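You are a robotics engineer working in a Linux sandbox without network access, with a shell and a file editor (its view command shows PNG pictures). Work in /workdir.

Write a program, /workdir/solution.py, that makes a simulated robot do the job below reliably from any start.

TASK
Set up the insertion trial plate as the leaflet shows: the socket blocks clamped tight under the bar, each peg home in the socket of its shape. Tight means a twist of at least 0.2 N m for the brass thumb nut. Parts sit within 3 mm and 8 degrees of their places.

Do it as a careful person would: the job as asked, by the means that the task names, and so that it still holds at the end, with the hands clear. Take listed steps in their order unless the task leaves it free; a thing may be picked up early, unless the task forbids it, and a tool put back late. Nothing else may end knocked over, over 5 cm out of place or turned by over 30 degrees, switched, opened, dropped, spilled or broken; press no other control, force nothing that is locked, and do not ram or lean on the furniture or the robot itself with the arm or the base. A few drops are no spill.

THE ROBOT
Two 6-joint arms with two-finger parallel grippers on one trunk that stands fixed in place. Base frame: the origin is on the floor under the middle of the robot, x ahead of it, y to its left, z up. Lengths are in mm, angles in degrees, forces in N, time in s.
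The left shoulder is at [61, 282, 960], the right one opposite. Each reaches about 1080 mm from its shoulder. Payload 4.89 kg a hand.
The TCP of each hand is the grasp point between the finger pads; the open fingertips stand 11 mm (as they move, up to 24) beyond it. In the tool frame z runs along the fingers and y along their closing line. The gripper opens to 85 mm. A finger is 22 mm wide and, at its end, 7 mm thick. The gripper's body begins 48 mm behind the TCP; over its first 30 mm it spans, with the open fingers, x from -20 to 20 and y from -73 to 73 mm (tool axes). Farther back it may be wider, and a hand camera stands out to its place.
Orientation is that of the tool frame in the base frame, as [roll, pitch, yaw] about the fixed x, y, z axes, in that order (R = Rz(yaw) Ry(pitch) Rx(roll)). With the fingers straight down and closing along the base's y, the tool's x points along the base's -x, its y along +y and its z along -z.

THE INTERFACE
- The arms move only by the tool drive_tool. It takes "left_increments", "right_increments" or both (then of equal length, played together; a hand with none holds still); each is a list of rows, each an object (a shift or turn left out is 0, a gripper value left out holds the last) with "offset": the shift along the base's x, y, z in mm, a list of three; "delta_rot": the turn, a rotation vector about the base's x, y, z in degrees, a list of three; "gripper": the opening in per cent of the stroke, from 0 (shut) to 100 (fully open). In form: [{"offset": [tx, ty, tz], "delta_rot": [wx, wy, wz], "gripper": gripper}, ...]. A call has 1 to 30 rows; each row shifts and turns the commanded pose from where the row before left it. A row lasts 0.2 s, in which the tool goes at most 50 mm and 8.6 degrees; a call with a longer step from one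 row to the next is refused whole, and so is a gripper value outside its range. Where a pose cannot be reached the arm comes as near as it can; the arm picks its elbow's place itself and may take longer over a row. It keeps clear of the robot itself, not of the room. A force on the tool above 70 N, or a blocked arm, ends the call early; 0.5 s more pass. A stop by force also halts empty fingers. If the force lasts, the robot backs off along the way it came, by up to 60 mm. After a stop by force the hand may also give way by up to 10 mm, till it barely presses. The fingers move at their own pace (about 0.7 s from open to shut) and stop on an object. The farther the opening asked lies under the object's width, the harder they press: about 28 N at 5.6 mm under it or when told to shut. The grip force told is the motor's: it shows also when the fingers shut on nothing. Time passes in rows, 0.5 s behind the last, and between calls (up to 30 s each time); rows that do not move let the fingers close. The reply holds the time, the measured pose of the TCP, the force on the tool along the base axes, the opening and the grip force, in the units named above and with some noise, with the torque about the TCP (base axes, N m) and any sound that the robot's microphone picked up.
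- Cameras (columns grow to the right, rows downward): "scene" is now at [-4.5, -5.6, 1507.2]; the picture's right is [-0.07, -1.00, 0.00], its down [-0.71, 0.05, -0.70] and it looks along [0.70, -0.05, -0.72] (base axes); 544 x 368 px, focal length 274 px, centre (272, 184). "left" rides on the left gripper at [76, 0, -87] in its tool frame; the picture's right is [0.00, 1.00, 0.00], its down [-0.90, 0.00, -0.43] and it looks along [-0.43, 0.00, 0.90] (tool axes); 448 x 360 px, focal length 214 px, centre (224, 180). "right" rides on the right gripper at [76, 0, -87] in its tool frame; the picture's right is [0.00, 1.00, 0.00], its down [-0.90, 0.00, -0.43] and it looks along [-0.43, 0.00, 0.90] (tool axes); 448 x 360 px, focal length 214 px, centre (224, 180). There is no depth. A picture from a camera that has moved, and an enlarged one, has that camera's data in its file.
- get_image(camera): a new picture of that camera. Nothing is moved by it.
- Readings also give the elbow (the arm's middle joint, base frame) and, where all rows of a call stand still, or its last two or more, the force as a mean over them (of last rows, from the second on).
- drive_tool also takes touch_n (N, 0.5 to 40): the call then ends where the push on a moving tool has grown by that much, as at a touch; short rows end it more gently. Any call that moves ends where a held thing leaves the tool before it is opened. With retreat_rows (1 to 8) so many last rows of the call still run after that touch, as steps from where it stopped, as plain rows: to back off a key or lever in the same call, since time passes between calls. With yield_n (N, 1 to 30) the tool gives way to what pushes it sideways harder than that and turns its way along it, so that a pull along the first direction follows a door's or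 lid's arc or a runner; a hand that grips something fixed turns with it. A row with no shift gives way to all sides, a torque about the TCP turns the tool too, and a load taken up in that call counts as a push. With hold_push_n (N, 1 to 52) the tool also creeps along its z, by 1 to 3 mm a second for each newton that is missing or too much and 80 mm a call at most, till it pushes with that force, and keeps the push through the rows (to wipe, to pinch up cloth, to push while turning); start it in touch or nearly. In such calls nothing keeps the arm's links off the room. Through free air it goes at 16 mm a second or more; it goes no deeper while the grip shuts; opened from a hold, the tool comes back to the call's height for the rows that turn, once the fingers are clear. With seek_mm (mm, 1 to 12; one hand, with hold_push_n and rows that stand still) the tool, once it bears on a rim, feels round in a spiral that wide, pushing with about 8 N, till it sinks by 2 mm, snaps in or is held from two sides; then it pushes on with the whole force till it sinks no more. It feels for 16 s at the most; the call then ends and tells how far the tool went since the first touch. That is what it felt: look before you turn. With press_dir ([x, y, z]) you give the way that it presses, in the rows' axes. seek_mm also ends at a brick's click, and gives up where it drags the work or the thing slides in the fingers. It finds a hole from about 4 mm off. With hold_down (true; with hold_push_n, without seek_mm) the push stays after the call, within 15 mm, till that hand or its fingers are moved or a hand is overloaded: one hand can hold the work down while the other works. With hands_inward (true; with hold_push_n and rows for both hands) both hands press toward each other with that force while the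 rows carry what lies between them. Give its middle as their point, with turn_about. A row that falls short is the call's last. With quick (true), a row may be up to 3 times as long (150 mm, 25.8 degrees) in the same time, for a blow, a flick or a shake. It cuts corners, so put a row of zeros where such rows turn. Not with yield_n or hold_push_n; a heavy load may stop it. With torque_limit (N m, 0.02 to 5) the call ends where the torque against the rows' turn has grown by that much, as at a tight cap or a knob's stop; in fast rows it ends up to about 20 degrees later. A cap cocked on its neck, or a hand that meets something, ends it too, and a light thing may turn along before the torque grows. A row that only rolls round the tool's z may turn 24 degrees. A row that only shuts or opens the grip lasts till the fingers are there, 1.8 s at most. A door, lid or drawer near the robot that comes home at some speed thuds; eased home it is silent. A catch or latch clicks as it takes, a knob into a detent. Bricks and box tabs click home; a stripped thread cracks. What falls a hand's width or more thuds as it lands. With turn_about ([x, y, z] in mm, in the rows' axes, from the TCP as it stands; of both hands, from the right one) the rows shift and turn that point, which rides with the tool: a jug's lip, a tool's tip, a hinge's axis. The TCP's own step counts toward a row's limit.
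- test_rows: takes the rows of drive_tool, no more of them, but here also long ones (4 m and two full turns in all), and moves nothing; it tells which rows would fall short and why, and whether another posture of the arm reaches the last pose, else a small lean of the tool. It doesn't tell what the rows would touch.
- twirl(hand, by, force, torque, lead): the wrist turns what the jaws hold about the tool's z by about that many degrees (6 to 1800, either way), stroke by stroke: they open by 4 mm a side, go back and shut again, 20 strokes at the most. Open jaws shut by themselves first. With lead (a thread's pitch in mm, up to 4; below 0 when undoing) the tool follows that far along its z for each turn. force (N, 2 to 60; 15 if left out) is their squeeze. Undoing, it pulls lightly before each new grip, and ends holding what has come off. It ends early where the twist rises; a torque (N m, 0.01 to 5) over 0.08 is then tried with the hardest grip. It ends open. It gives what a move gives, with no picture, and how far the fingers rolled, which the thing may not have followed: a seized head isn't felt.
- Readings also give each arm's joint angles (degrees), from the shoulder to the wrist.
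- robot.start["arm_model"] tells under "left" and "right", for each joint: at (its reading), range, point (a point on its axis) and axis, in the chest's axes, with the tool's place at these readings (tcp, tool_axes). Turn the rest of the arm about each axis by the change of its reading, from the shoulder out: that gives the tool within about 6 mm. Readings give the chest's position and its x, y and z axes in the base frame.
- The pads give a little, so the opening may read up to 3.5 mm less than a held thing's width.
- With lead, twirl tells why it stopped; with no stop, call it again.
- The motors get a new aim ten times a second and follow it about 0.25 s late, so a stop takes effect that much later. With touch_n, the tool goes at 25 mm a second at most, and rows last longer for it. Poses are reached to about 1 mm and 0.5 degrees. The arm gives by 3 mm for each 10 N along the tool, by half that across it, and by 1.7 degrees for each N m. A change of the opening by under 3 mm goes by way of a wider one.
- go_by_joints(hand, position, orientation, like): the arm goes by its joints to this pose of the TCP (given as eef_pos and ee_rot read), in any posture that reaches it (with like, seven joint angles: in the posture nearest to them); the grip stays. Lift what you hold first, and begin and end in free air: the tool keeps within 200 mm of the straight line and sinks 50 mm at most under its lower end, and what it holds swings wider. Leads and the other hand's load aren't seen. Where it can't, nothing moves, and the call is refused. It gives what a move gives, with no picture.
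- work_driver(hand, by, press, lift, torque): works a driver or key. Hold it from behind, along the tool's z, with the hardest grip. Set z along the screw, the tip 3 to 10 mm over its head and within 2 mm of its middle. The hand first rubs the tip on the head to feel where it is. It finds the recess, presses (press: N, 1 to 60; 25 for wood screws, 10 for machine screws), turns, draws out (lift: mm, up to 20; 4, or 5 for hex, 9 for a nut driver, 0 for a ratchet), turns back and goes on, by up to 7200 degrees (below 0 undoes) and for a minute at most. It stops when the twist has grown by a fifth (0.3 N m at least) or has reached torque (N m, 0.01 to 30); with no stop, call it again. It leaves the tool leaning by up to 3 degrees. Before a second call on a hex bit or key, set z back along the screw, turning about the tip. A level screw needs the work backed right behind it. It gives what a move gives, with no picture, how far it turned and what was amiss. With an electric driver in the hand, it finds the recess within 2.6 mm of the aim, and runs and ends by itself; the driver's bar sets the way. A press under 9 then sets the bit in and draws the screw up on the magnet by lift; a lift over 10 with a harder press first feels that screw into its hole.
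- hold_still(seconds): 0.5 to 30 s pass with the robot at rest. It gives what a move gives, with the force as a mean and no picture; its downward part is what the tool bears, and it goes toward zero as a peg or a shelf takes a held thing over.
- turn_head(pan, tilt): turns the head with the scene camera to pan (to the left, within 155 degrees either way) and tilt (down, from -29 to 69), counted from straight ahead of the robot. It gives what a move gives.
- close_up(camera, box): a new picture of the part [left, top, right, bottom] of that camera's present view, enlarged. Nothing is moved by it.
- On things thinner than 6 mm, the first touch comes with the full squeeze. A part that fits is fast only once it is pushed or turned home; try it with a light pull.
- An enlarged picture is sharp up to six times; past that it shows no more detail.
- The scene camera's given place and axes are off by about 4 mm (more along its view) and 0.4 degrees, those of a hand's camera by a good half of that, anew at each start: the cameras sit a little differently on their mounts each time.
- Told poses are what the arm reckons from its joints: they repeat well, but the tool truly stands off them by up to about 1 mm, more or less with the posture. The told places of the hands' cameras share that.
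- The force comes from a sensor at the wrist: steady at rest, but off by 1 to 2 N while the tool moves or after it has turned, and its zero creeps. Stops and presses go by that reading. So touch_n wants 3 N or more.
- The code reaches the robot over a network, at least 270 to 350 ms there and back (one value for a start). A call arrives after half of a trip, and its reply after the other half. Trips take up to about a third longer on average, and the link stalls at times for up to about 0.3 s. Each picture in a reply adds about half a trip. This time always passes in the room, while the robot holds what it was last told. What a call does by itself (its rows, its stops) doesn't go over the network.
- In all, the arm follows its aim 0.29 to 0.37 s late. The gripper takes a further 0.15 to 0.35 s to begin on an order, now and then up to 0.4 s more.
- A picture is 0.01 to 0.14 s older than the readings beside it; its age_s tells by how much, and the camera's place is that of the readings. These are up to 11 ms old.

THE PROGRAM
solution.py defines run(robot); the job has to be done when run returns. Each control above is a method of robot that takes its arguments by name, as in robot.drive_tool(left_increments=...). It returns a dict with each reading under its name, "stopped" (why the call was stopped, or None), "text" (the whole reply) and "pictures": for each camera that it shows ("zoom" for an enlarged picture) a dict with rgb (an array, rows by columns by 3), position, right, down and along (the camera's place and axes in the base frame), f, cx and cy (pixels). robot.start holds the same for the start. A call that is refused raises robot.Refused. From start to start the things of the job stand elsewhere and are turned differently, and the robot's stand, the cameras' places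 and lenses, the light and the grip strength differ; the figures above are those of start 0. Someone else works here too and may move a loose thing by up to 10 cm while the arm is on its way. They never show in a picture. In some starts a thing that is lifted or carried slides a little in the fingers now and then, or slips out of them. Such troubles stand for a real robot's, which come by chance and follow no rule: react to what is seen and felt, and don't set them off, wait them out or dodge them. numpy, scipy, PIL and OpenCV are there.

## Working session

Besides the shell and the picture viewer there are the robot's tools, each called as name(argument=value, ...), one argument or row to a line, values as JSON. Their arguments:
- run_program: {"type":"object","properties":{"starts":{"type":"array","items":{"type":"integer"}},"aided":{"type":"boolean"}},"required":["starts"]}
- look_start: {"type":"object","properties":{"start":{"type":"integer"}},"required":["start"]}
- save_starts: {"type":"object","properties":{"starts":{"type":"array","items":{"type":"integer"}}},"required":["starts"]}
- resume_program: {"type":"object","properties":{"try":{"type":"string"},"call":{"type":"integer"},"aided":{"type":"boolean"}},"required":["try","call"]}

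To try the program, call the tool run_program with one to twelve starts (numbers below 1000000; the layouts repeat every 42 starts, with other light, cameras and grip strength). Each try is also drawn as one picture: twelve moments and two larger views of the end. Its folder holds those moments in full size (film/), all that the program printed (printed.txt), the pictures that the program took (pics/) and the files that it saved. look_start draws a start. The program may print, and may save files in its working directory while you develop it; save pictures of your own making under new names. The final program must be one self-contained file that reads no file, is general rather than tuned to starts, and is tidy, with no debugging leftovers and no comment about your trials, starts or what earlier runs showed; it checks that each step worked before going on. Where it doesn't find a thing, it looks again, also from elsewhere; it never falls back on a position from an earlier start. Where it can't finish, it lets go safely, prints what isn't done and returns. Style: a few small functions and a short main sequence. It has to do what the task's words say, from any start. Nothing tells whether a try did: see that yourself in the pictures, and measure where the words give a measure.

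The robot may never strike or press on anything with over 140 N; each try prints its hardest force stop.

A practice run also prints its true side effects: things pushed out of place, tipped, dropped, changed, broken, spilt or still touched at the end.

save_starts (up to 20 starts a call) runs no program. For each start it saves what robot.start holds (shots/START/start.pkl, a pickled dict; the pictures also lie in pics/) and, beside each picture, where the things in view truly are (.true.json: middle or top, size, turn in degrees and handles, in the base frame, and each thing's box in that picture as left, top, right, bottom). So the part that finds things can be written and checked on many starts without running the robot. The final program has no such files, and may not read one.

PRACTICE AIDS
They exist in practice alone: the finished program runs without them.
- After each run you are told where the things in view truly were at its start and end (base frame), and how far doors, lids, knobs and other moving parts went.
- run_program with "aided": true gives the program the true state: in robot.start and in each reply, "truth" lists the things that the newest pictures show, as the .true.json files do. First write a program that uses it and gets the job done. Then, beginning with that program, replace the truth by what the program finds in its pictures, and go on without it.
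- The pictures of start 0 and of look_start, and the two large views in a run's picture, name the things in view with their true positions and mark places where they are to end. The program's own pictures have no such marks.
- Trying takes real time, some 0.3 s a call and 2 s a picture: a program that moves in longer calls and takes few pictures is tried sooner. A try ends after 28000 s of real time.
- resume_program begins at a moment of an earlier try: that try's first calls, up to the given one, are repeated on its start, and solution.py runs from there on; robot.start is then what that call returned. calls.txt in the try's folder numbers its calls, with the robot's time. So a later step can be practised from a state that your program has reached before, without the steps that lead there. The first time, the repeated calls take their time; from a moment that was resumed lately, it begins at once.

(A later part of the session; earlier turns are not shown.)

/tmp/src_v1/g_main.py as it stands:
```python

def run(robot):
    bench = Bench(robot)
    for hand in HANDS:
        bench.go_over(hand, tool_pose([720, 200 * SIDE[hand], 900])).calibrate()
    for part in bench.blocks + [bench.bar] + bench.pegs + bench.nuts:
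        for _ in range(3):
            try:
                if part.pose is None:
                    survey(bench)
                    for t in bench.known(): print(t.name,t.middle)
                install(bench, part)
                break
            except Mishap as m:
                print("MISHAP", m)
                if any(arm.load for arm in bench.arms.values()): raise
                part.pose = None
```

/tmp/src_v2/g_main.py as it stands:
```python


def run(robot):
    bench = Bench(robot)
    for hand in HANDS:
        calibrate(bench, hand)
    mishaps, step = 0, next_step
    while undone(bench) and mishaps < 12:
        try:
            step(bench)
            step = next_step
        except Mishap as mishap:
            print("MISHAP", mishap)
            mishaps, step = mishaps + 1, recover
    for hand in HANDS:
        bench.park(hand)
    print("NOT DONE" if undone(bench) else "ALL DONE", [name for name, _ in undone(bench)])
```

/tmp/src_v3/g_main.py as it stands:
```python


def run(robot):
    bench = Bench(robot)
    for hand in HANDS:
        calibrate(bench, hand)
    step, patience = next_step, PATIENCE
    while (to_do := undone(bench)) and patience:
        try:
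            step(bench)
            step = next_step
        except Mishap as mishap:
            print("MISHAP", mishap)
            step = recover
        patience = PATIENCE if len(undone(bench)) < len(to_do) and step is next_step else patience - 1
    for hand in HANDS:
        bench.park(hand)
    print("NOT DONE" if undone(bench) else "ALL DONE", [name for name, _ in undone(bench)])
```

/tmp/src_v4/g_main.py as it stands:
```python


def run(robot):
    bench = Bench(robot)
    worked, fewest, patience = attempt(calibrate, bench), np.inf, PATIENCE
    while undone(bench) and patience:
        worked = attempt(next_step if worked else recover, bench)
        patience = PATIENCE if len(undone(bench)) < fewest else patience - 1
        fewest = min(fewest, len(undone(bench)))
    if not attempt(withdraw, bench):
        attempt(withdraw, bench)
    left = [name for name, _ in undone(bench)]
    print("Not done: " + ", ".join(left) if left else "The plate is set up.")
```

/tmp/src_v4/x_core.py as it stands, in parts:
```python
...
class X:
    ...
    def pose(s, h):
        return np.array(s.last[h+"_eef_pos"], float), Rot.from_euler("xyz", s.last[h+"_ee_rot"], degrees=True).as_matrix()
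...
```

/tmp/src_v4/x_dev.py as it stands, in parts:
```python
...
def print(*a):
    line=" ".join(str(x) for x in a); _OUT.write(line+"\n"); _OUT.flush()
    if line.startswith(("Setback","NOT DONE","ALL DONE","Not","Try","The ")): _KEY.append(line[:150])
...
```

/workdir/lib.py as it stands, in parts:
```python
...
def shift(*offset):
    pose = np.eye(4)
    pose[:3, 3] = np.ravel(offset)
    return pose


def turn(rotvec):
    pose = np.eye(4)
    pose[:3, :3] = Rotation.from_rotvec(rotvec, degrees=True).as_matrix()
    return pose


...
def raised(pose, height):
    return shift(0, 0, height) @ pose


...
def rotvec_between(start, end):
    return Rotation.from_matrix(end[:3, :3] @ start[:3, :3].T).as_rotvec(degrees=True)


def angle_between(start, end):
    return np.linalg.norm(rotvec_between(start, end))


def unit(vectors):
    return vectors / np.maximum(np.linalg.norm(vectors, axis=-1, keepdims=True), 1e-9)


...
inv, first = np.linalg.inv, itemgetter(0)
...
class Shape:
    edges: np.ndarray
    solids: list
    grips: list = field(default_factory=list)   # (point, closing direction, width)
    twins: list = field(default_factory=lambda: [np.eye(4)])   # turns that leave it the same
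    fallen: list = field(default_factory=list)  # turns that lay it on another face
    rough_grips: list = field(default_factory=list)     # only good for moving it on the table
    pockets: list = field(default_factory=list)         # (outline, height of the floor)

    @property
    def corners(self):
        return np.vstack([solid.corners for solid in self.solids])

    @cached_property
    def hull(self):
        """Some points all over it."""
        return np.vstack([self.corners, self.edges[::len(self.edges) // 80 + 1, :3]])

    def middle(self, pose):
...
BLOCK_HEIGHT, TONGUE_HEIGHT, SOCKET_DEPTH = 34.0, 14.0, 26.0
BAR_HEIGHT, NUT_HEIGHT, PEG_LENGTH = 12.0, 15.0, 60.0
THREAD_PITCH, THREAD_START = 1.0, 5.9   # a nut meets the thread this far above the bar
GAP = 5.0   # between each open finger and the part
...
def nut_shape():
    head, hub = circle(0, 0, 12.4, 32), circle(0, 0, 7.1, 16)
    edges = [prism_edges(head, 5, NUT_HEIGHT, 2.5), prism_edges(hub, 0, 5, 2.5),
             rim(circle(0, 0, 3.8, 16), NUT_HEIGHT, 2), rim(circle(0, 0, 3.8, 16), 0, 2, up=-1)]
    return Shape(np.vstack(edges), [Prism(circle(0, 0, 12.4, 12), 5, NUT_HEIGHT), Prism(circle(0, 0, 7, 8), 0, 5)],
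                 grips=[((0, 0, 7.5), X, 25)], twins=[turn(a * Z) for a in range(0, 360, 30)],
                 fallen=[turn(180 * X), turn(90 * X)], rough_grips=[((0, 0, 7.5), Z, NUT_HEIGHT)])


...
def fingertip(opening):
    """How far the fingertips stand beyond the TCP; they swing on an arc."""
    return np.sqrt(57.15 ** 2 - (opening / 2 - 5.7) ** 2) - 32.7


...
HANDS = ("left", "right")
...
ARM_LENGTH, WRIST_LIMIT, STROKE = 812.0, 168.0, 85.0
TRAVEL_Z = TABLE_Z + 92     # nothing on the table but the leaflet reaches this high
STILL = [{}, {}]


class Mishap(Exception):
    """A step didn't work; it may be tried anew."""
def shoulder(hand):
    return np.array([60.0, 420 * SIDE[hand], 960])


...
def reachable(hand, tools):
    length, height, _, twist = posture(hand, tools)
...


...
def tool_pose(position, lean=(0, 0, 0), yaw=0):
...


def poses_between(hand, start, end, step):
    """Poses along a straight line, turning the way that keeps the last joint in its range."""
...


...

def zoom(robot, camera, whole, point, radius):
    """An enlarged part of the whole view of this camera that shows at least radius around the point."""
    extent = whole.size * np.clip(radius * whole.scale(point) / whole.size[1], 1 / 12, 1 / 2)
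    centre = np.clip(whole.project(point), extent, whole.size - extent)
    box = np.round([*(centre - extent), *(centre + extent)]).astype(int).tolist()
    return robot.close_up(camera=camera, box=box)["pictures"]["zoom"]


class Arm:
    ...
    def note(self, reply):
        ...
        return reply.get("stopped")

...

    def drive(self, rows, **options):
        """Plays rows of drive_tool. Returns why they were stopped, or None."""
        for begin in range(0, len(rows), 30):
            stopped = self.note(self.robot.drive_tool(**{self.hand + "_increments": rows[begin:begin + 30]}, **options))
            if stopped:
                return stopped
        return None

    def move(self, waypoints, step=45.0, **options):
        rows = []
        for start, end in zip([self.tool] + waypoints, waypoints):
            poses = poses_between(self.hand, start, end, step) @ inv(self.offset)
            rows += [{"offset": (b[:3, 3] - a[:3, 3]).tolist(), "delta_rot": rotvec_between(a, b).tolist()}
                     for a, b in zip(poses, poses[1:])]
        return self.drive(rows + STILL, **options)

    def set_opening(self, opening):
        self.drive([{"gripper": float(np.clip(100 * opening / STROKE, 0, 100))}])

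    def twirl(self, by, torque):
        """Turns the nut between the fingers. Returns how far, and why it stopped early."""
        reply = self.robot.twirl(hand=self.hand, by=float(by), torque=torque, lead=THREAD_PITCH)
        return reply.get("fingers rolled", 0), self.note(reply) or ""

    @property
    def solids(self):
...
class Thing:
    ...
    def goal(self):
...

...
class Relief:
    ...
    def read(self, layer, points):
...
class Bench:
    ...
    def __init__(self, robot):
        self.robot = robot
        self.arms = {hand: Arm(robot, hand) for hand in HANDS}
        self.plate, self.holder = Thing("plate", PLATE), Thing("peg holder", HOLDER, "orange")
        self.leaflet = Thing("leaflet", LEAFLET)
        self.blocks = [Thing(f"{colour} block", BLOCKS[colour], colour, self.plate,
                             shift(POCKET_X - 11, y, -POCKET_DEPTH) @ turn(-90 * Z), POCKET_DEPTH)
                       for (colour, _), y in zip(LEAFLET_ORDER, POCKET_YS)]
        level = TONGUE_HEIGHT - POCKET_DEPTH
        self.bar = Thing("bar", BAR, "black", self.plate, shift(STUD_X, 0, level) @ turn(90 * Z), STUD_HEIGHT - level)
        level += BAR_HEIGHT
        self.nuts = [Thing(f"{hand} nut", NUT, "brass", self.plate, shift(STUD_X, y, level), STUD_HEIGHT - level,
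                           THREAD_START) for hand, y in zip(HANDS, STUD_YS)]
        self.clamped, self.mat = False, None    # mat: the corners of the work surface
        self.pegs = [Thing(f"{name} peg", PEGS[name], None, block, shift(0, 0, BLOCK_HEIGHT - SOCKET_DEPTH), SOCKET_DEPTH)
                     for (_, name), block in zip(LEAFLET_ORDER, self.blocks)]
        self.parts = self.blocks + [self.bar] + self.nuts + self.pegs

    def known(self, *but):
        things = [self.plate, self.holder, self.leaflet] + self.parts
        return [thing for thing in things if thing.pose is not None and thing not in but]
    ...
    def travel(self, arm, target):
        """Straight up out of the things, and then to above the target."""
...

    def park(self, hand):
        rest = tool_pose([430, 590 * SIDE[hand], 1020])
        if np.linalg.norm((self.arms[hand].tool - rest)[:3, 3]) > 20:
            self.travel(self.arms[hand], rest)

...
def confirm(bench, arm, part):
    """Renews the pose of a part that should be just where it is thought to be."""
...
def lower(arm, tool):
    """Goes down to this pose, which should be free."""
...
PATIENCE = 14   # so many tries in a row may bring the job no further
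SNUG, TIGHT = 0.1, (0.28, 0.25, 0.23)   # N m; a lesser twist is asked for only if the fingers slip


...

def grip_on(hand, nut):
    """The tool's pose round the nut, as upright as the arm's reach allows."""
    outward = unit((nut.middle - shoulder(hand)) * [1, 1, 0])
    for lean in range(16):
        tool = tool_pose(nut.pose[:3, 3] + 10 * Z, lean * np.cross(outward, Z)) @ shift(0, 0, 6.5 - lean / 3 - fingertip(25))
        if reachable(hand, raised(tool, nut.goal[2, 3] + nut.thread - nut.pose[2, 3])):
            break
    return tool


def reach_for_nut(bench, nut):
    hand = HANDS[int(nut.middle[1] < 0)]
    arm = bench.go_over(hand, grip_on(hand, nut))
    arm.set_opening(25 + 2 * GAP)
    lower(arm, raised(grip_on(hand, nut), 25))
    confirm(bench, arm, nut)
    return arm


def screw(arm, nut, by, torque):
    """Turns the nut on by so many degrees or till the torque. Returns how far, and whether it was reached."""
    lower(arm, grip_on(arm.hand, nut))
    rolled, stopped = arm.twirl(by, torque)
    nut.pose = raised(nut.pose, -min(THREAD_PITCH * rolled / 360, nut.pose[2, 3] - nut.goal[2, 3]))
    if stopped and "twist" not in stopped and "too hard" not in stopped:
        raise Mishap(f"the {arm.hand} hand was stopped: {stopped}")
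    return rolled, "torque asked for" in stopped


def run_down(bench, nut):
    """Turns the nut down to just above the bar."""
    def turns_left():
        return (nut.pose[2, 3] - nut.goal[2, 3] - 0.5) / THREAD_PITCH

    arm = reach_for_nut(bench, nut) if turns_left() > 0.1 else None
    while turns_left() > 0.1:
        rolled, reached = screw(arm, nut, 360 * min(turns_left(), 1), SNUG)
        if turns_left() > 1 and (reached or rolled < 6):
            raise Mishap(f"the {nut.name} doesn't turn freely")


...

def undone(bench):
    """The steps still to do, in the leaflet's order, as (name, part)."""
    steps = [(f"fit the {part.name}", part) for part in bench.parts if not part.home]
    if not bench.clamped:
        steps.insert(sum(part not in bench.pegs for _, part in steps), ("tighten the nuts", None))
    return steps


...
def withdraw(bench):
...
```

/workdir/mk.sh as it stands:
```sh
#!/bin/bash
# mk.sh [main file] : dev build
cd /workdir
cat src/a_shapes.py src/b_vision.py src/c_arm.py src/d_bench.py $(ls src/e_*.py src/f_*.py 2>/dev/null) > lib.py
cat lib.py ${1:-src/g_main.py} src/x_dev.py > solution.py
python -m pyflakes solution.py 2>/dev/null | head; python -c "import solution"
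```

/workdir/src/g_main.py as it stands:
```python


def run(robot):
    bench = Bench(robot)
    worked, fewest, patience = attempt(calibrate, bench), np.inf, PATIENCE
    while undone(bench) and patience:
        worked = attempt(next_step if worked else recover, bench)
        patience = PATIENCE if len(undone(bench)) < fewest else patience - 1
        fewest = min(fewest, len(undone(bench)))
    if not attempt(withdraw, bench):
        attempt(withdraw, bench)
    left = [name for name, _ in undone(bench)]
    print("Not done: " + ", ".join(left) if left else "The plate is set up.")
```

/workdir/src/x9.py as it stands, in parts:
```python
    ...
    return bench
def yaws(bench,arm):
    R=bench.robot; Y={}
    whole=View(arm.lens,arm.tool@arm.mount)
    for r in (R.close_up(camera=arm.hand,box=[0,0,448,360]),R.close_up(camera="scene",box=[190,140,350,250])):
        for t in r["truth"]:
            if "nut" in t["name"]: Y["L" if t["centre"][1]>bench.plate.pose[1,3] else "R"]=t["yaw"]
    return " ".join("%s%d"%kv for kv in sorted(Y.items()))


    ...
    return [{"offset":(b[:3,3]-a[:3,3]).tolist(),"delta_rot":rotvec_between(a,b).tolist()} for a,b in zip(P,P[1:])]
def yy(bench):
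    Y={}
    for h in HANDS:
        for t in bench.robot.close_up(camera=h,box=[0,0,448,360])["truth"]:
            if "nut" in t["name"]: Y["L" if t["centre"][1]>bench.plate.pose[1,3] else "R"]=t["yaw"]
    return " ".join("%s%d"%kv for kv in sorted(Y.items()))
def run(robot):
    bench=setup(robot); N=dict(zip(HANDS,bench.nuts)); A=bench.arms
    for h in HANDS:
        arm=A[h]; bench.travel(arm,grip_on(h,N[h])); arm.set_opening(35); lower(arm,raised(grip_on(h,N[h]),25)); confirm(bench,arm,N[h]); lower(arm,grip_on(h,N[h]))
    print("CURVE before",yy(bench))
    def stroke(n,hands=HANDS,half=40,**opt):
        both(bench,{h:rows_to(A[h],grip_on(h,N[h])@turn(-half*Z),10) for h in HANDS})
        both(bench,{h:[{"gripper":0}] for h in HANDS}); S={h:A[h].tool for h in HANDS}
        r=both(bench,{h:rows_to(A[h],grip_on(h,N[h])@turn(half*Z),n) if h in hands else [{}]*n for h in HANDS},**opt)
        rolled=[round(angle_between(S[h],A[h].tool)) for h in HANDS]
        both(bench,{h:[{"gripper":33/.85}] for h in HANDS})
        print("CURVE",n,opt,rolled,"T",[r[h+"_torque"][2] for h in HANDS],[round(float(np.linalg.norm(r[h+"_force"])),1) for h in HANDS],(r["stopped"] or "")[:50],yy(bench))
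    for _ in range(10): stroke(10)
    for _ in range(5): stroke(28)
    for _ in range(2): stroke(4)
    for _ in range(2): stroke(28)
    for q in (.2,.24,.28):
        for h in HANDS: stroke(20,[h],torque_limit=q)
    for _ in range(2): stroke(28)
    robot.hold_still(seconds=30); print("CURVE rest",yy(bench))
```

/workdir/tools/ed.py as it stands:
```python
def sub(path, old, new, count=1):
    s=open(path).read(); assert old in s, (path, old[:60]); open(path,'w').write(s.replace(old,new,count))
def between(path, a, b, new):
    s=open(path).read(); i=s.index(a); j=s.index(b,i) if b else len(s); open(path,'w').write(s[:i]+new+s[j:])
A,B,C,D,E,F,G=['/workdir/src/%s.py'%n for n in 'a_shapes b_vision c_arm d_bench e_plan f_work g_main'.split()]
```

```bash
cd /workdir && cp -r src /tmp/src_v5 && cat > /tmp/e.py <<'E'
import sys; sys.path.insert(0,'/workdir/tools')
from ed import *
between(C,"    def move(self, waypoints","    def set_opening",'''    def rows(self, waypoints, step=45.0):
        rows = []
        for start, end in zip([self.tool] + waypoints, waypoints):
            poses = poses_between(self.hand, start, end, step) @ inv(self.offset)
            rows += [{"offset": (b[:3, 3] - a[:3, 3]).tolist(), "delta_rot": rotvec_between(a, b).tolist()}
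                     for a, b in zip(poses, poses[1:])]
        return rows

    def move(self, waypoints, step=45.0, **options):
        return self.drive(self.rows(waypoints, step) + STILL, **options)

''')
between(C,"    def set_opening","    @property\n    def solids",'''    def set_opening(self, opening):
        self.drive(grip_rows(opening))

    def twirl(self, by):
        """Turns the nut between the fingers till it is snug. Returns how far, and why it stopped early."""
        reply = self.robot.twirl(hand=self.hand, by=float(by), torque=SNUG, lead=THREAD_PITCH)
        return reply.get("fingers rolled", 0), self.note(reply) or ""

''')
sub(C,"def zoom(robot",'''def grip_rows(opening):
    return [{"gripper": float(np.clip(100 * opening / STROKE, 0, 100))}]


def zoom(robot''')
sub(C,"STILL = [{}, {}]\n","STILL = [{}, {}]\nSNUG, TIGHT = 0.1, 0.23     # N m; the second has a margin for the wrist sensor's noise\n")
sub(D,"    def park(self, hand):",'''    def drive(self, rows, **options):
        """Plays each hand's rows together. Returns why they were stopped, or None."""
        count = max(map(len, rows.values()))
        rows = {hand + "_increments": some + [{}] * (count - len(some)) for hand, some in rows.items()}
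        reply = self.robot.drive_tool(**rows, **options)
        for arm in self.arms.values():
            arm.note(reply)
        return reply["stopped"]

    def park(self, hand):''')
sub(D,"        self.clamped, self.mat = False, None    # mat: the corners of the work surface\n","")
sub(D,"        self.parts = self.blocks + [self.bar] + self.nuts + self.pegs\n",'''        self.parts = self.blocks + [self.bar] + self.nuts + self.pegs
        self.tight = None   # once the nuts are turned home: whether both were felt to hold the twist
        self.mat = None     # the corners of the work surface
''')
sub(A,"BAR_HEIGHT, NUT_HEIGHT, PEG_LENGTH = 12.0, 15.0, 60.0","BAR_HEIGHT, NUT_HEIGHT, NUT_WIDTH, PEG_LENGTH = 12.0, 15.0, 25, 60.0")
sub(A,"grips=[((0, 0, 7.5), X, 25)]","grips=[((0, 0, 7.5), X, NUT_WIDTH)]")
sub(F,"SNUG, TIGHT = 0.1, (0.28, 0.25, 0.23)   # N m; a lesser twist is asked for only if the fingers slip\n","SWING = 40      # a stroke turns the hand from this far back to this far on\n")
between(F,"def grip_on(hand, nut)","def undone(bench)",'''def grip_on(hand, nut):
    """The tool's pose round the nut, as upright as the arm's reach allows."""
    outward = unit((nut.middle - shoulder(hand)) * [1, 1, 0])
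    for lean in range(16):
        tool = tool_pose(nut.pose[:3, 3] + 10 * Z, lean * np.cross(outward, Z))
        tool = tool @ shift(0, 0, 6.5 - lean / 3 - fingertip(NUT_WIDTH))
        if reachable(hand, raised(tool, nut.goal[2, 3] + nut.thread - nut.pose[2, 3])):
            break
    return tool


def run_down(bench, arm, nut):
    """Turns the nut down to just above the bar. The open fingers stay round it."""
    bench.travel(arm, grip_on(arm.hand, nut))
    arm.set_opening(NUT_WIDTH + 2 * GAP)
    lower(arm, raised(grip_on(arm.hand, nut), 25))
    confirm(bench, arm, nut)
    lower(arm, grip_on(arm.hand, nut))
    while (turns := (nut.pose[2, 3] - nut.goal[2, 3] - 0.5) / THREAD_PITCH) > 0.1:
        rolled, stopped = arm.twirl(360 * min(turns, 1))
        nut.pose = raised(nut.pose, -THREAD_PITCH * rolled / 360)
        lower(arm, grip_on(arm.hand, nut))
        if rolled < 6 or "torque asked for" in stopped:
            if turns - rolled / 360 > 1:
                raise Mishap(f"the {nut.name} doesn't turn freely")
            return


def stroke(bench, pace, hands=HANDS, **options):
    """Both hands grip their nuts anew, and these turn on by pace degrees a row, or slip
    round a nut that is tight. Tells whether the torque stopped them."""
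    grips = {hand: grip_on(hand, nut) for hand, nut in zip(HANDS, bench.nuts)}

    def roll(hands, angles):
        return {hand: bench.arms[hand].rows([grips[hand] @ turn(angle * Z) for angle in angles]) for hand in hands}

    stopped = (bench.drive(roll(HANDS, [-SWING])) or bench.drive(dict.fromkeys(HANDS, grip_rows(0)))
               or bench.drive(roll(hands, np.arange(pace - SWING, SWING, pace)), **options) or "")
    held = all(abs(arm.opening - NUT_WIDTH) < 4 for arm in bench.arms.values())
    bench.drive(dict.fromkeys(HANDS, grip_rows(NUT_WIDTH + 2 * GAP)))
    if not held or stopped and "torque grew" not in stopped:
        raise Mishap(stopped or "the fingers missed a nut")
    return bool(stopped)


def clamp(bench):
    """One nut tightened alone would lever the bar up and work the other loose, so both hands
    turn at once, as hard as the fingers can. Then each tries whether its nut holds the twist."""
    bench.park("right")
    for arm, nut in zip(bench.arms.values(), bench.nuts):
        run_down(bench, arm, nut)
    for _ in range(4):
        for pace in 5 * [7.5] + 2 * [3]:
            stroke(bench, pace)
        if tight := all(stroke(bench, 4, [hand], torque_limit=TIGHT) for hand in HANDS):
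            break
    for _ in range(2):
        stroke(bench, 3)
    bench.tight = tight


''')
sub(F,"    if not bench.clamped:\n","    if bench.tight is None:\n")
sub(G,"    left = [name for name, _ in undone(bench)]\n",'    left = [name for name, _ in undone(bench)] + ["make sure that the nuts are tight"] * (bench.tight is False)\n')
E
python /tmp/e.py && grep -n "clamped" src/[a-g]_*.py; ./mk.sh; sed -n 1,40p runs/022_start46/calls.txt | head -3; for s in 46 60 59 44 136 47; do echo $s $(grep -n "twirl" runs/022_start$s/calls.txt | head -1); done
```

```text
1 3.7 s drive_tool
2 6.9 s drive_tool
3 7.2 s close_up
46 244:244 724.6 s twirl
60 360:360 1194.1 s twirl
59 234:234 745.0 s twirl
44 370:370 1168.7 s twirl
136 250:250 750.6 s twirl
47 251:251 789.0 s twirl
```

```bash
cd /workdir && python - <<'E'
s=open('src/x9.py').read()
setup=s[:s.index("def yaws")]
hook='''
def yy(bench):
    Y={}
    for h in HANDS:
        for t in bench.robot.close_up(camera=h,box=[0,0,448,360]).get("truth") or []:
            if "nut" in t["name"]: Y["L" if t["centre"][1]>bench.plate.pose[1,3] else "R"]="%d z%.1f"%(t["yaw"],t["centre"][2])
    return " ".join("%s%s"%kv for kv in sorted(Y.items()))
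_stroke=stroke
def stroke(bench,pace,hands=HANDS,**o):
    r=_stroke(bench,pace,hands,**o); print("CURVE",pace,"".join(h[0] for h in hands),o,r,yy(bench)); return r
def recheck(bench):
    bench.park("right")
    for arm,nut in zip(bench.arms.values(),bench.nuts):
        nut.pose=raised(nut.pose,nut.goal[2,3]+0.3-nut.pose[2,3]); run_down(bench,arm,nut)
    print("CURVE end",yy(bench))
    R=[[stroke(bench,4,[h],torque_limit=q) for h in HANDS] for q in (0.2,0.26)]
    print("Try recheck",R); withdraw(bench)
'''
open('src/x10.py','w').write(setup+hook+'''
def run(robot):
    bench=setup(robot); clamp(bench); print("The tight",bench.tight); withdraw(bench); recheck(bench)
''')
g=open('src/g_main.py').read()
open('src/x11.py','w').write(hook+g+"    if bench.tight is not None: recheck(bench)\n")
E
./mk.sh src/x10.py
```

```text
(no output)
```

resume_program(
  try="022_start138",
  call=274,
  aided=true,
)

```text
start 138: the program ran to its end; ended at 1684 s after 308 calls; force stops 0; side effects: none; picture: runs/026_start138/film.png
truly, at the start (base frame, mm): red socket block middle [622.0, -70.0, 757.0], turned -124.0 degrees; arch peg middle [698.0, -371.0, 770.0], turned 4.0 degrees; green socket block middle [931.0, 187.0, 757.0], turned 168.0 degrees; oval peg middle [792.0, -529.0, 774.0], turned -33.0 degrees; yellow socket block middle [942.0, -114.0, 757.0], turned 165.0 degrees; keystone peg middle [750.0, -9.0, 770.0], turned 169.0 degrees; purple socket block middle [756.0, 130.0, 757.0], turned 114.0 degrees; diamond peg middle [801.0, -309.0, 770.0], turned -150.0 degrees; clamp bar middle [701.0, -118.0, 760.0], turned -85.0 degrees; brass thumb nut middle [621.0, -253.0, 747.0], turned 34.0 degrees; brass thumb nut middle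 [969.0, -274.0, 747.0], turned 13.0 degrees
truly, at the end (base frame, mm): red socket block middle [841.0, -4.0, 763.0], turned -91.0 degrees; arch peg middle [698.0, -371.0, 770.0], turned 4.0 degrees; green socket block middle [841.0, -68.0, 763.0], turned -91.0 degrees; oval peg middle [792.0, -529.0, 774.0], turned -33.0 degrees; yellow socket block middle [841.0, -132.0, 763.0], turned -91.0 degrees; keystone peg middle [750.0, -9.0, 770.0], turned 169.0 degrees; purple socket block middle [841.0, -196.0, 763.0], turned -90.0 degrees; diamond peg middle [801.0, -309.0, 770.0], turned -150.0 degrees; clamp bar middle [863.0, -100.0, 780.0], turned -90.0 degrees; brass thumb nut middle [864.0, 46.0, 779.0], turned -104.0 degrees; brass thumb nut middle [864.0, -246.0, 779.0], turned -83.0 degrees
The tight False
Try recheck [[True, False], [True, False]] cpu 10 s
```

```bash
cd /workdir && grep -h "CURVE" runs/026*/dev.txt | cut -c7-170
```

```text
7.5 lr {} False L-172 z780.0 R18 z779.0
7.5 lr {} False L113 z780.0 R-48 z779.0
7.5 lr {} False L41 z779.0 R-67 z779.0
7.5 lr {} False L-18 z779.0 R-71 z779.0
7.5 lr {} False L-53 z779.0 R-72 z779.0
3 lr {} False L-66 z779.0 R-74 z779.0
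3 lr {} False L-75 z779.0 R-75 z779.0
4 l {'torque_limit': 0.23} True L-75 z779.0 R-75 z779.0
4 r {'torque_limit': 0.23} False L-75 z779.0 R-76 z779.0
7.5 lr {} False L-77 z779.0 R-76 z779.0
7.5 lr {} False L-79 z779.0 R-77 z779.0
7.5 lr {} False L-81 z779.0 R-77 z779.0
7.5 lr {} False L-82 z779.0 R-77 z779.0
7.5 lr {} False L-83 z779.0 R-78 z779.0
3 lr {} False L-86 z779.0 R-78 z779.0
3 lr {} False L-89 z779.0 R-79 z779.0
4 l {'torque_limit': 0.23} False L-92 z779.0 R-78 z779.0
7.5 lr {} False L-94 z779.0 R-79 z779.0
7.5 lr {} False L-96 z779.0 R-79 z779.0
7.5 lr {} False L-98 z779.0 R-79 z779.0
7.5 lr {} False L-99 z779.0 R-79 z779.0
7.5 lr {} False L-100 z779.0 R-79 z779.0
3 lr {} False L-101 z779.0 R-80 z779.0
3 lr {} False L-104 z779.0 R-80 z779.0
4 l {'torque_limit': 0.23} True L-103 z779.0 R-80 z779.0
4 r {'torque_limit': 0.23} False L-99 z779.0 R-80 z779.0
7.5 lr {} False L-100 z779.0 R-80 z779.0
7.5 lr {} False L-101 z779.0 R-81 z779.0
7.5 lr {} False L-101 z779.0 R-81 z779.0
7.5 lr {} False L-101 z779.0 R-81 z779.0
7.5 lr {} False L-102 z779.0 R-81 z779.0
3 lr {} False L-104 z779.0 R-81 z779.0
3 lr {} False L-107 z779.0 R-82 z779.0
4 l {'torque_limit': 0.23} True L-106 z779.0 R-82 z779.0
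4 r {'torque_limit': 0.23} False L-104 z779.0 R-82 z779.0
3 lr {} False L-106 z779.0 R-82 z779.0
3 lr {} False L-108 z779.0 R-82 z779.0
end L-108 z779.0 R-82 z779.0
4 l {'torque_limit': 0.2} True L-108 z779.0 R-82 z779.0
4 r {'torque_limit': 0.2} False L-107 z779.0 R-83 z779.0
4 l {'torque_limit': 0.26} True L-107 z779.0 R-83 z779.0
4 r {'torque_limit': 0.26} False L-104 z779.0 R-83 z779.0
```

```bash
cd /workdir && python - <<'E'
s=open('src/x10.py').read()
s=s[:s.index("_stroke=stroke")]
s+='''
def probe(bench,h,q,dx=0,dy=0,dz=0,shut=True,pace=4,a0=-40,a1=40):
    arm=bench.arms[h]; g=grip_on(h,bench.nuts[HANDS.index(h)])@shift(dx,dy,dz)
    arm.move([g@turn(a0*Z)])
    r0=bench.robot.drive_tool(**{h+"_increments":grip_rows(0 if shut else 35)+[{}]*3}); arm.note(r0); S=arm.tool
    r=bench.robot.drive_tool(**{h+"_increments":arm.rows([g@turn(a*Z) for a in np.arange(a0+pace,a1,pace)])[:30]},**({"torque_limit":q} if q else {})); arm.note(r)
    out=(bool(r["stopped"]),round(angle_between(S,arm.tool)),r0,r); arm.set_opening(35); return out
def most(bench,h,qs,**k):
    L=[]
    for q in qs:
        s,a,r0,r=probe(bench,h,q,**k); L.append("%.2f:%s"%(q,a if s else "-"))
        if not s: break
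    print("CURVE",h,k," ".join(L),"F0",np.array(r0[h+"_force"]),"T0",r0[h+"_torque"][2],"F",np.array(r[h+"_force"]),"T",r[h+"_torque"][2],"o",r0[h+"_opening"],r0[h+"_grip_force"],yy(bench))
def run(robot):
    bench=setup(robot); bench.park("right")
    for arm,nut in zip(bench.arms.values(),bench.nuts): run_down(bench,arm,nut)
    for pace in 6*[7.5]+3*[3]: stroke(bench,pace)
    Q=np.arange(.16,.45,.025)
    for h in HANDS: most(bench,h,np.arange(.02,.2,.02),shut=False)
    for h in HANDS: most(bench,h,Q)
    for k in (dict(dz=-3),dict(dz=2),dict(dx=1.5),dict(dx=-1.5),dict(dy=1.5),dict(dy=-1.5),dict(dx=6),dict(dx=-6),dict(pace=7.5),dict(pace=1.5,a1=0),dict(a0=20,a1=100),dict(a0=-100,a1=-20)):
        most(bench,"right",Q,**k)
    for k in (dict(),dict(dz=-3),dict(dz=2),dict(pace=7.5),dict(pace=1.5,a1=0)):
        most(bench,"left",Q,**k)
'''
open('src/x12.py','w').write(s)
E
./mk.sh src/x12.py
```

```text
(no output)
```

resume_program(
  try="022_start138",
  call=274,
  aided=true,
)

```text
start 138: the program ran to its end; ended at 2057 s after 448 calls; force stops 0; side effects: none; picture: runs/027_start138/film.png
truly, at the start (base frame, mm): red socket block middle [622.0, -70.0, 757.0], turned -124.0 degrees; arch peg middle [698.0, -371.0, 770.0], turned 4.0 degrees; green socket block middle [931.0, 187.0, 757.0], turned 168.0 degrees; oval peg middle [792.0, -529.0, 774.0], turned -33.0 degrees; yellow socket block middle [942.0, -114.0, 757.0], turned 165.0 degrees; keystone peg middle [750.0, -9.0, 770.0], turned 169.0 degrees; purple socket block middle [756.0, 130.0, 757.0], turned 114.0 degrees; diamond peg middle [801.0, -309.0, 770.0], turned -150.0 degrees; clamp bar middle [701.0, -118.0, 760.0], turned -85.0 degrees; brass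 thumb nut middle [621.0, -253.0, 747.0], turned 34.0 degrees; brass thumb nut middle [969.0, -274.0, 747.0], turned 13.0 degrees
truly, at the end (base frame, mm): red socket block middle [841.0, -4.0, 763.0], turned -91.0 degrees; arch peg middle [698.0, -371.0, 770.0], turned 4.0 degrees; green socket block middle [841.0, -68.0, 763.0], turned -91.0 degrees; yellow socket block middle [841.0, -132.0, 763.0], turned -91.0 degrees; keystone peg middle [750.0, -9.0, 770.0], turned 169.0 degrees; purple socket block middle [841.0, -196.0, 763.0], turned -91.0 degrees; diamond peg middle [801.0, -309.0, 770.0], turned -150.0 degrees; clamp bar middle [863.0, -100.0, 780.0], turned -90.0 degrees; brass thumb nut middle [864.0, 46.0, 779.0], turned -92.0 degrees; brass thumb nut middle [864.0, -246.0, 779.0], turned -74.0 degrees; peg holder middle [784.0, -455.0, 749.0], turned -83.0 degrees; leaflet middle [1131.0, -127.0, 873.0], turned -88.0 degrees
 cpu 11 s
```

```bash
cd /workdir && grep -h "CURVE" runs/027*/dev.txt | cut -c7-230 | sed 's/ z779.0//g'
```

```text
left {'shut': False} 0.02:48 0.04:- F0 [0.5 0.1 0.2] T0 0.0 F [0.  1.  1.8] T 0.03 o 34.8 0.0 L-81 R-77
right {'shut': False} 0.02:- F0 [0.2 2.4 1.7] T0 0.0 F [-0.8 -4.1 -4. ] T -0.06 o 34.8 0.1 L-81 R-77
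left {} 0.16:18 0.18:20 0.21:20 0.23:22 0.26:23 0.28:- F0 [ 1.6 -0.3  1.2] T0 0.01 F [1.5 2.7 1.6] T -0.01 o 25.2 21.4 L-89 R-74
right {} 0.16:11 0.18:11 0.21:11 0.23:- F0 [-0.6 -3.6  1.3] T0 -0.05 F [ 1.4 -5.6 -2.7] T 0.12 o 24.7 21.4 L-80 R-75
right {'dz': -3} 0.16:13 0.18:12 0.21:12 0.23:13 0.26:- F0 [ 0.9 -1.4  0.2] T0 0.06 F [-2.5 -7.3 -0.3] T 0.11 o 25.2 22.2 L-75 R-76
right {'dz': 2} 0.16:11 0.18:12 0.21:13 0.23:- F0 [ 2.9 -2.1  0.6] T0 0.01 F [-0.4 -6.2 -6.1] T 0.04 o 25.2 22.0 L-70 R-77
right {'dx': 1.5} 0.16:13 0.18:13 0.21:14 0.23:14 0.26:- F0 [ 2.5 -2.3 -0.1] T0 0.02 F [-1.4 -4.1 -2.2] T 0.18 o 25.2 21.8 L-58 R-78
right {'dx': -1.5} 0.16:13 0.18:14 0.21:17 0.23:16 0.26:- F0 [0.8 0.  0.4] T0 -0.02 F [-1.7 -4.8 -3.8] T 0.08 o 25.2 21.2 L-42 R-79
right {'dy': 1.5} 0.16:15 0.18:16 0.21:17 0.23:18 0.26:- F0 [ 1.  -3.3 -0.1] T0 0.1 F [ -4.7 -10.   -3. ] T -0.03 o 25.2 22.2 L-33 R-81
right {'dy': -1.5} 0.16:18 0.18:17 0.21:17 0.23:- F0 [-0.8  2.2 -0.9] T0 0.03 F [ 0.1 -2.  -1.9] T -0.06 o 25.2 22.5 L-30 R-82
right {'dx': 6} 0.16:- F0 [ 6.2 -6.9  1.1] T0 -0.11 F [-15.5   9.1   1.3] T 0.12 o 25.2 22.2 L-29 R-83
right {'dx': -6} 0.16:12 0.18:18 0.21:19 0.23:- F0 [-4.8  4.5  2.7] T0 0.03 F [ -4.3 -11.9  -2.3] T 0.04 o 25.2 21.8 L-24 R-82
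right {'pace': 7.5} 0.16:21 0.18:20 0.21:21 0.23:- F0 [ 1.4 -0.7 -0.6] T0 0.03 F [-1.  -6.4 -3.3] T -0.12 o 25.2 21.9 L-14 R-84
right {'pace': 1.5, 'a1': 0} 0.16:22 0.18:- F0 [ 3.4 -2.2  0.9] T0 0.0 F [-2.7 -5.9 -0.3] T 0.01 o 25.2 21.5 L-2 R-86
right {'a0': 20, 'a1': 100} 0.16:3 0.18:- F0 [-1.6 -0.3  1.5] T0 0.05 F [-0.3 -4.7 -0.8] T -0.03 o 25.2 21.9 L2 R-86
right {'a0': -100, 'a1': -20} 0.16:24 0.18:26 0.21:- F0 [3.  0.5 0.6] T0 0.02 F [-2.2 -5.1 -0.4] T -0.1 o 24.7 21.5 L6 R-88
left {} 0.16:23 0.18:2 0.21:47 0.23:70 0.26:13 0.28:- F0 [ 1.9 -1.4 -0.9] T0 0.02 F [0.1 1.9 2.2] T 0.06 o 25.2 21.5 L-57 R-83
left {'dz': -3} 0.16:62 0.18:2 0.21:- F0 [-0.1  0.  -0.8] T0 0.02 F [1.6 2.7 1.7] T 0.2 o 24.5 21.8 L-73 R-80
left {'dz': 2} 0.16:9 0.18:9 0.21:9 0.23:10 0.26:12 0.28:13 0.31:- F0 [ 0.5 -1.3  2.6] T0 0.02 F [2.3 2.7 1.8] T -0.03 o 25.2 21.8 L-80 R-77
left {'pace': 7.5} 0.16:17 0.18:18 0.21:52 0.23:21 0.26:- F0 [ 0.9 -0.7  0. ] T0 -0.02 F [-0.5  0.6  2.2] T 0.04 o 25.2 21.7 L-85 R-76
left {'pace': 1.5, 'a1': 0} 0.16:24 0.18:25 0.21:- F0 [-0.7 -0.7  0.2] T0 0.1 F [2.  0.8 0.6] T 0.13 o 24.7 22.0 L-92 R-74
```

```bash
cd /workdir && cat > /tmp/e.py <<'E'
import sys; sys.path.insert(0,'/workdir/tools')
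from ed import *
sub(C,"SNUG, TIGHT = 0.1, 0.23     # N m; the second has a margin for the wrist sensor's noise\n","SNUG, TIGHT = 0.1, 0.2      # N m\n")
between(F,"    for _ in range(4):\n        for pace in","def undone",'''    for margin in (0.06, 0.04, 0.02, 0):    # for the noise of the wrist's sensor
        for pace in 5 * [7.5] + 4 * [3]:
            stroke(bench, pace)
        if tight := all(stroke(bench, 4, [hand], torque_limit=TIGHT + margin) for hand in HANDS):
            break
    for _ in range(3):  # to make up for what the tries have worked loose
        stroke(bench, 3)
    bench.tight = tight


''')
E
python /tmp/e.py; python - <<'E'
s=open('/workdir/src/x11.py').read()
s=s.replace('print("Try recheck",R)','print("Try recheck",R,"grip",bench.robot.drive_tool(left_increments=[{}])["left_grip_force"])') if 0 else s
open('/workdir/src/x11.py','w').write(s)
E
./mk.sh src/x11.py; tail -22 src/x11.py
```

```text
    r=_stroke(bench,pace,hands,**o); print("CURVE",pace,"".join(h[0] for h in hands),o,r,yy(bench)); return r
def recheck(bench):
    bench.park("right")
    for arm,nut in zip(bench.arms.values(),bench.nuts):
        nut.pose=raised(nut.pose,nut.goal[2,3]+0.3-nut.pose[2,3]); run_down(bench,arm,nut)
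    print("CURVE end",yy(bench))
    R=[[stroke(bench,4,[h],torque_limit=q) for h in HANDS] for q in (0.2,0.26)]
    print("Try recheck",R); withdraw(bench)


def run(robot):
    bench = Bench(robot)
    worked, fewest, patience = attempt(calibrate, bench), np.inf, PATIENCE
    while undone(bench) and patience:
        worked = attempt(next_step if worked else recover, bench)
        patience = PATIENCE if len(undone(bench)) < fewest else patience - 1
        fewest = min(fewest, len(undone(bench)))
    if not attempt(withdraw, bench):
        attempt(withdraw, bench)
    left = [name for name, _ in undone(bench)] + ["make sure that the nuts are tight"] * (bench.tight is False)
    print("Not done: " + ", ".join(left) if left else "The plate is set up.")
    if bench.tight is not None: recheck(bench)
```

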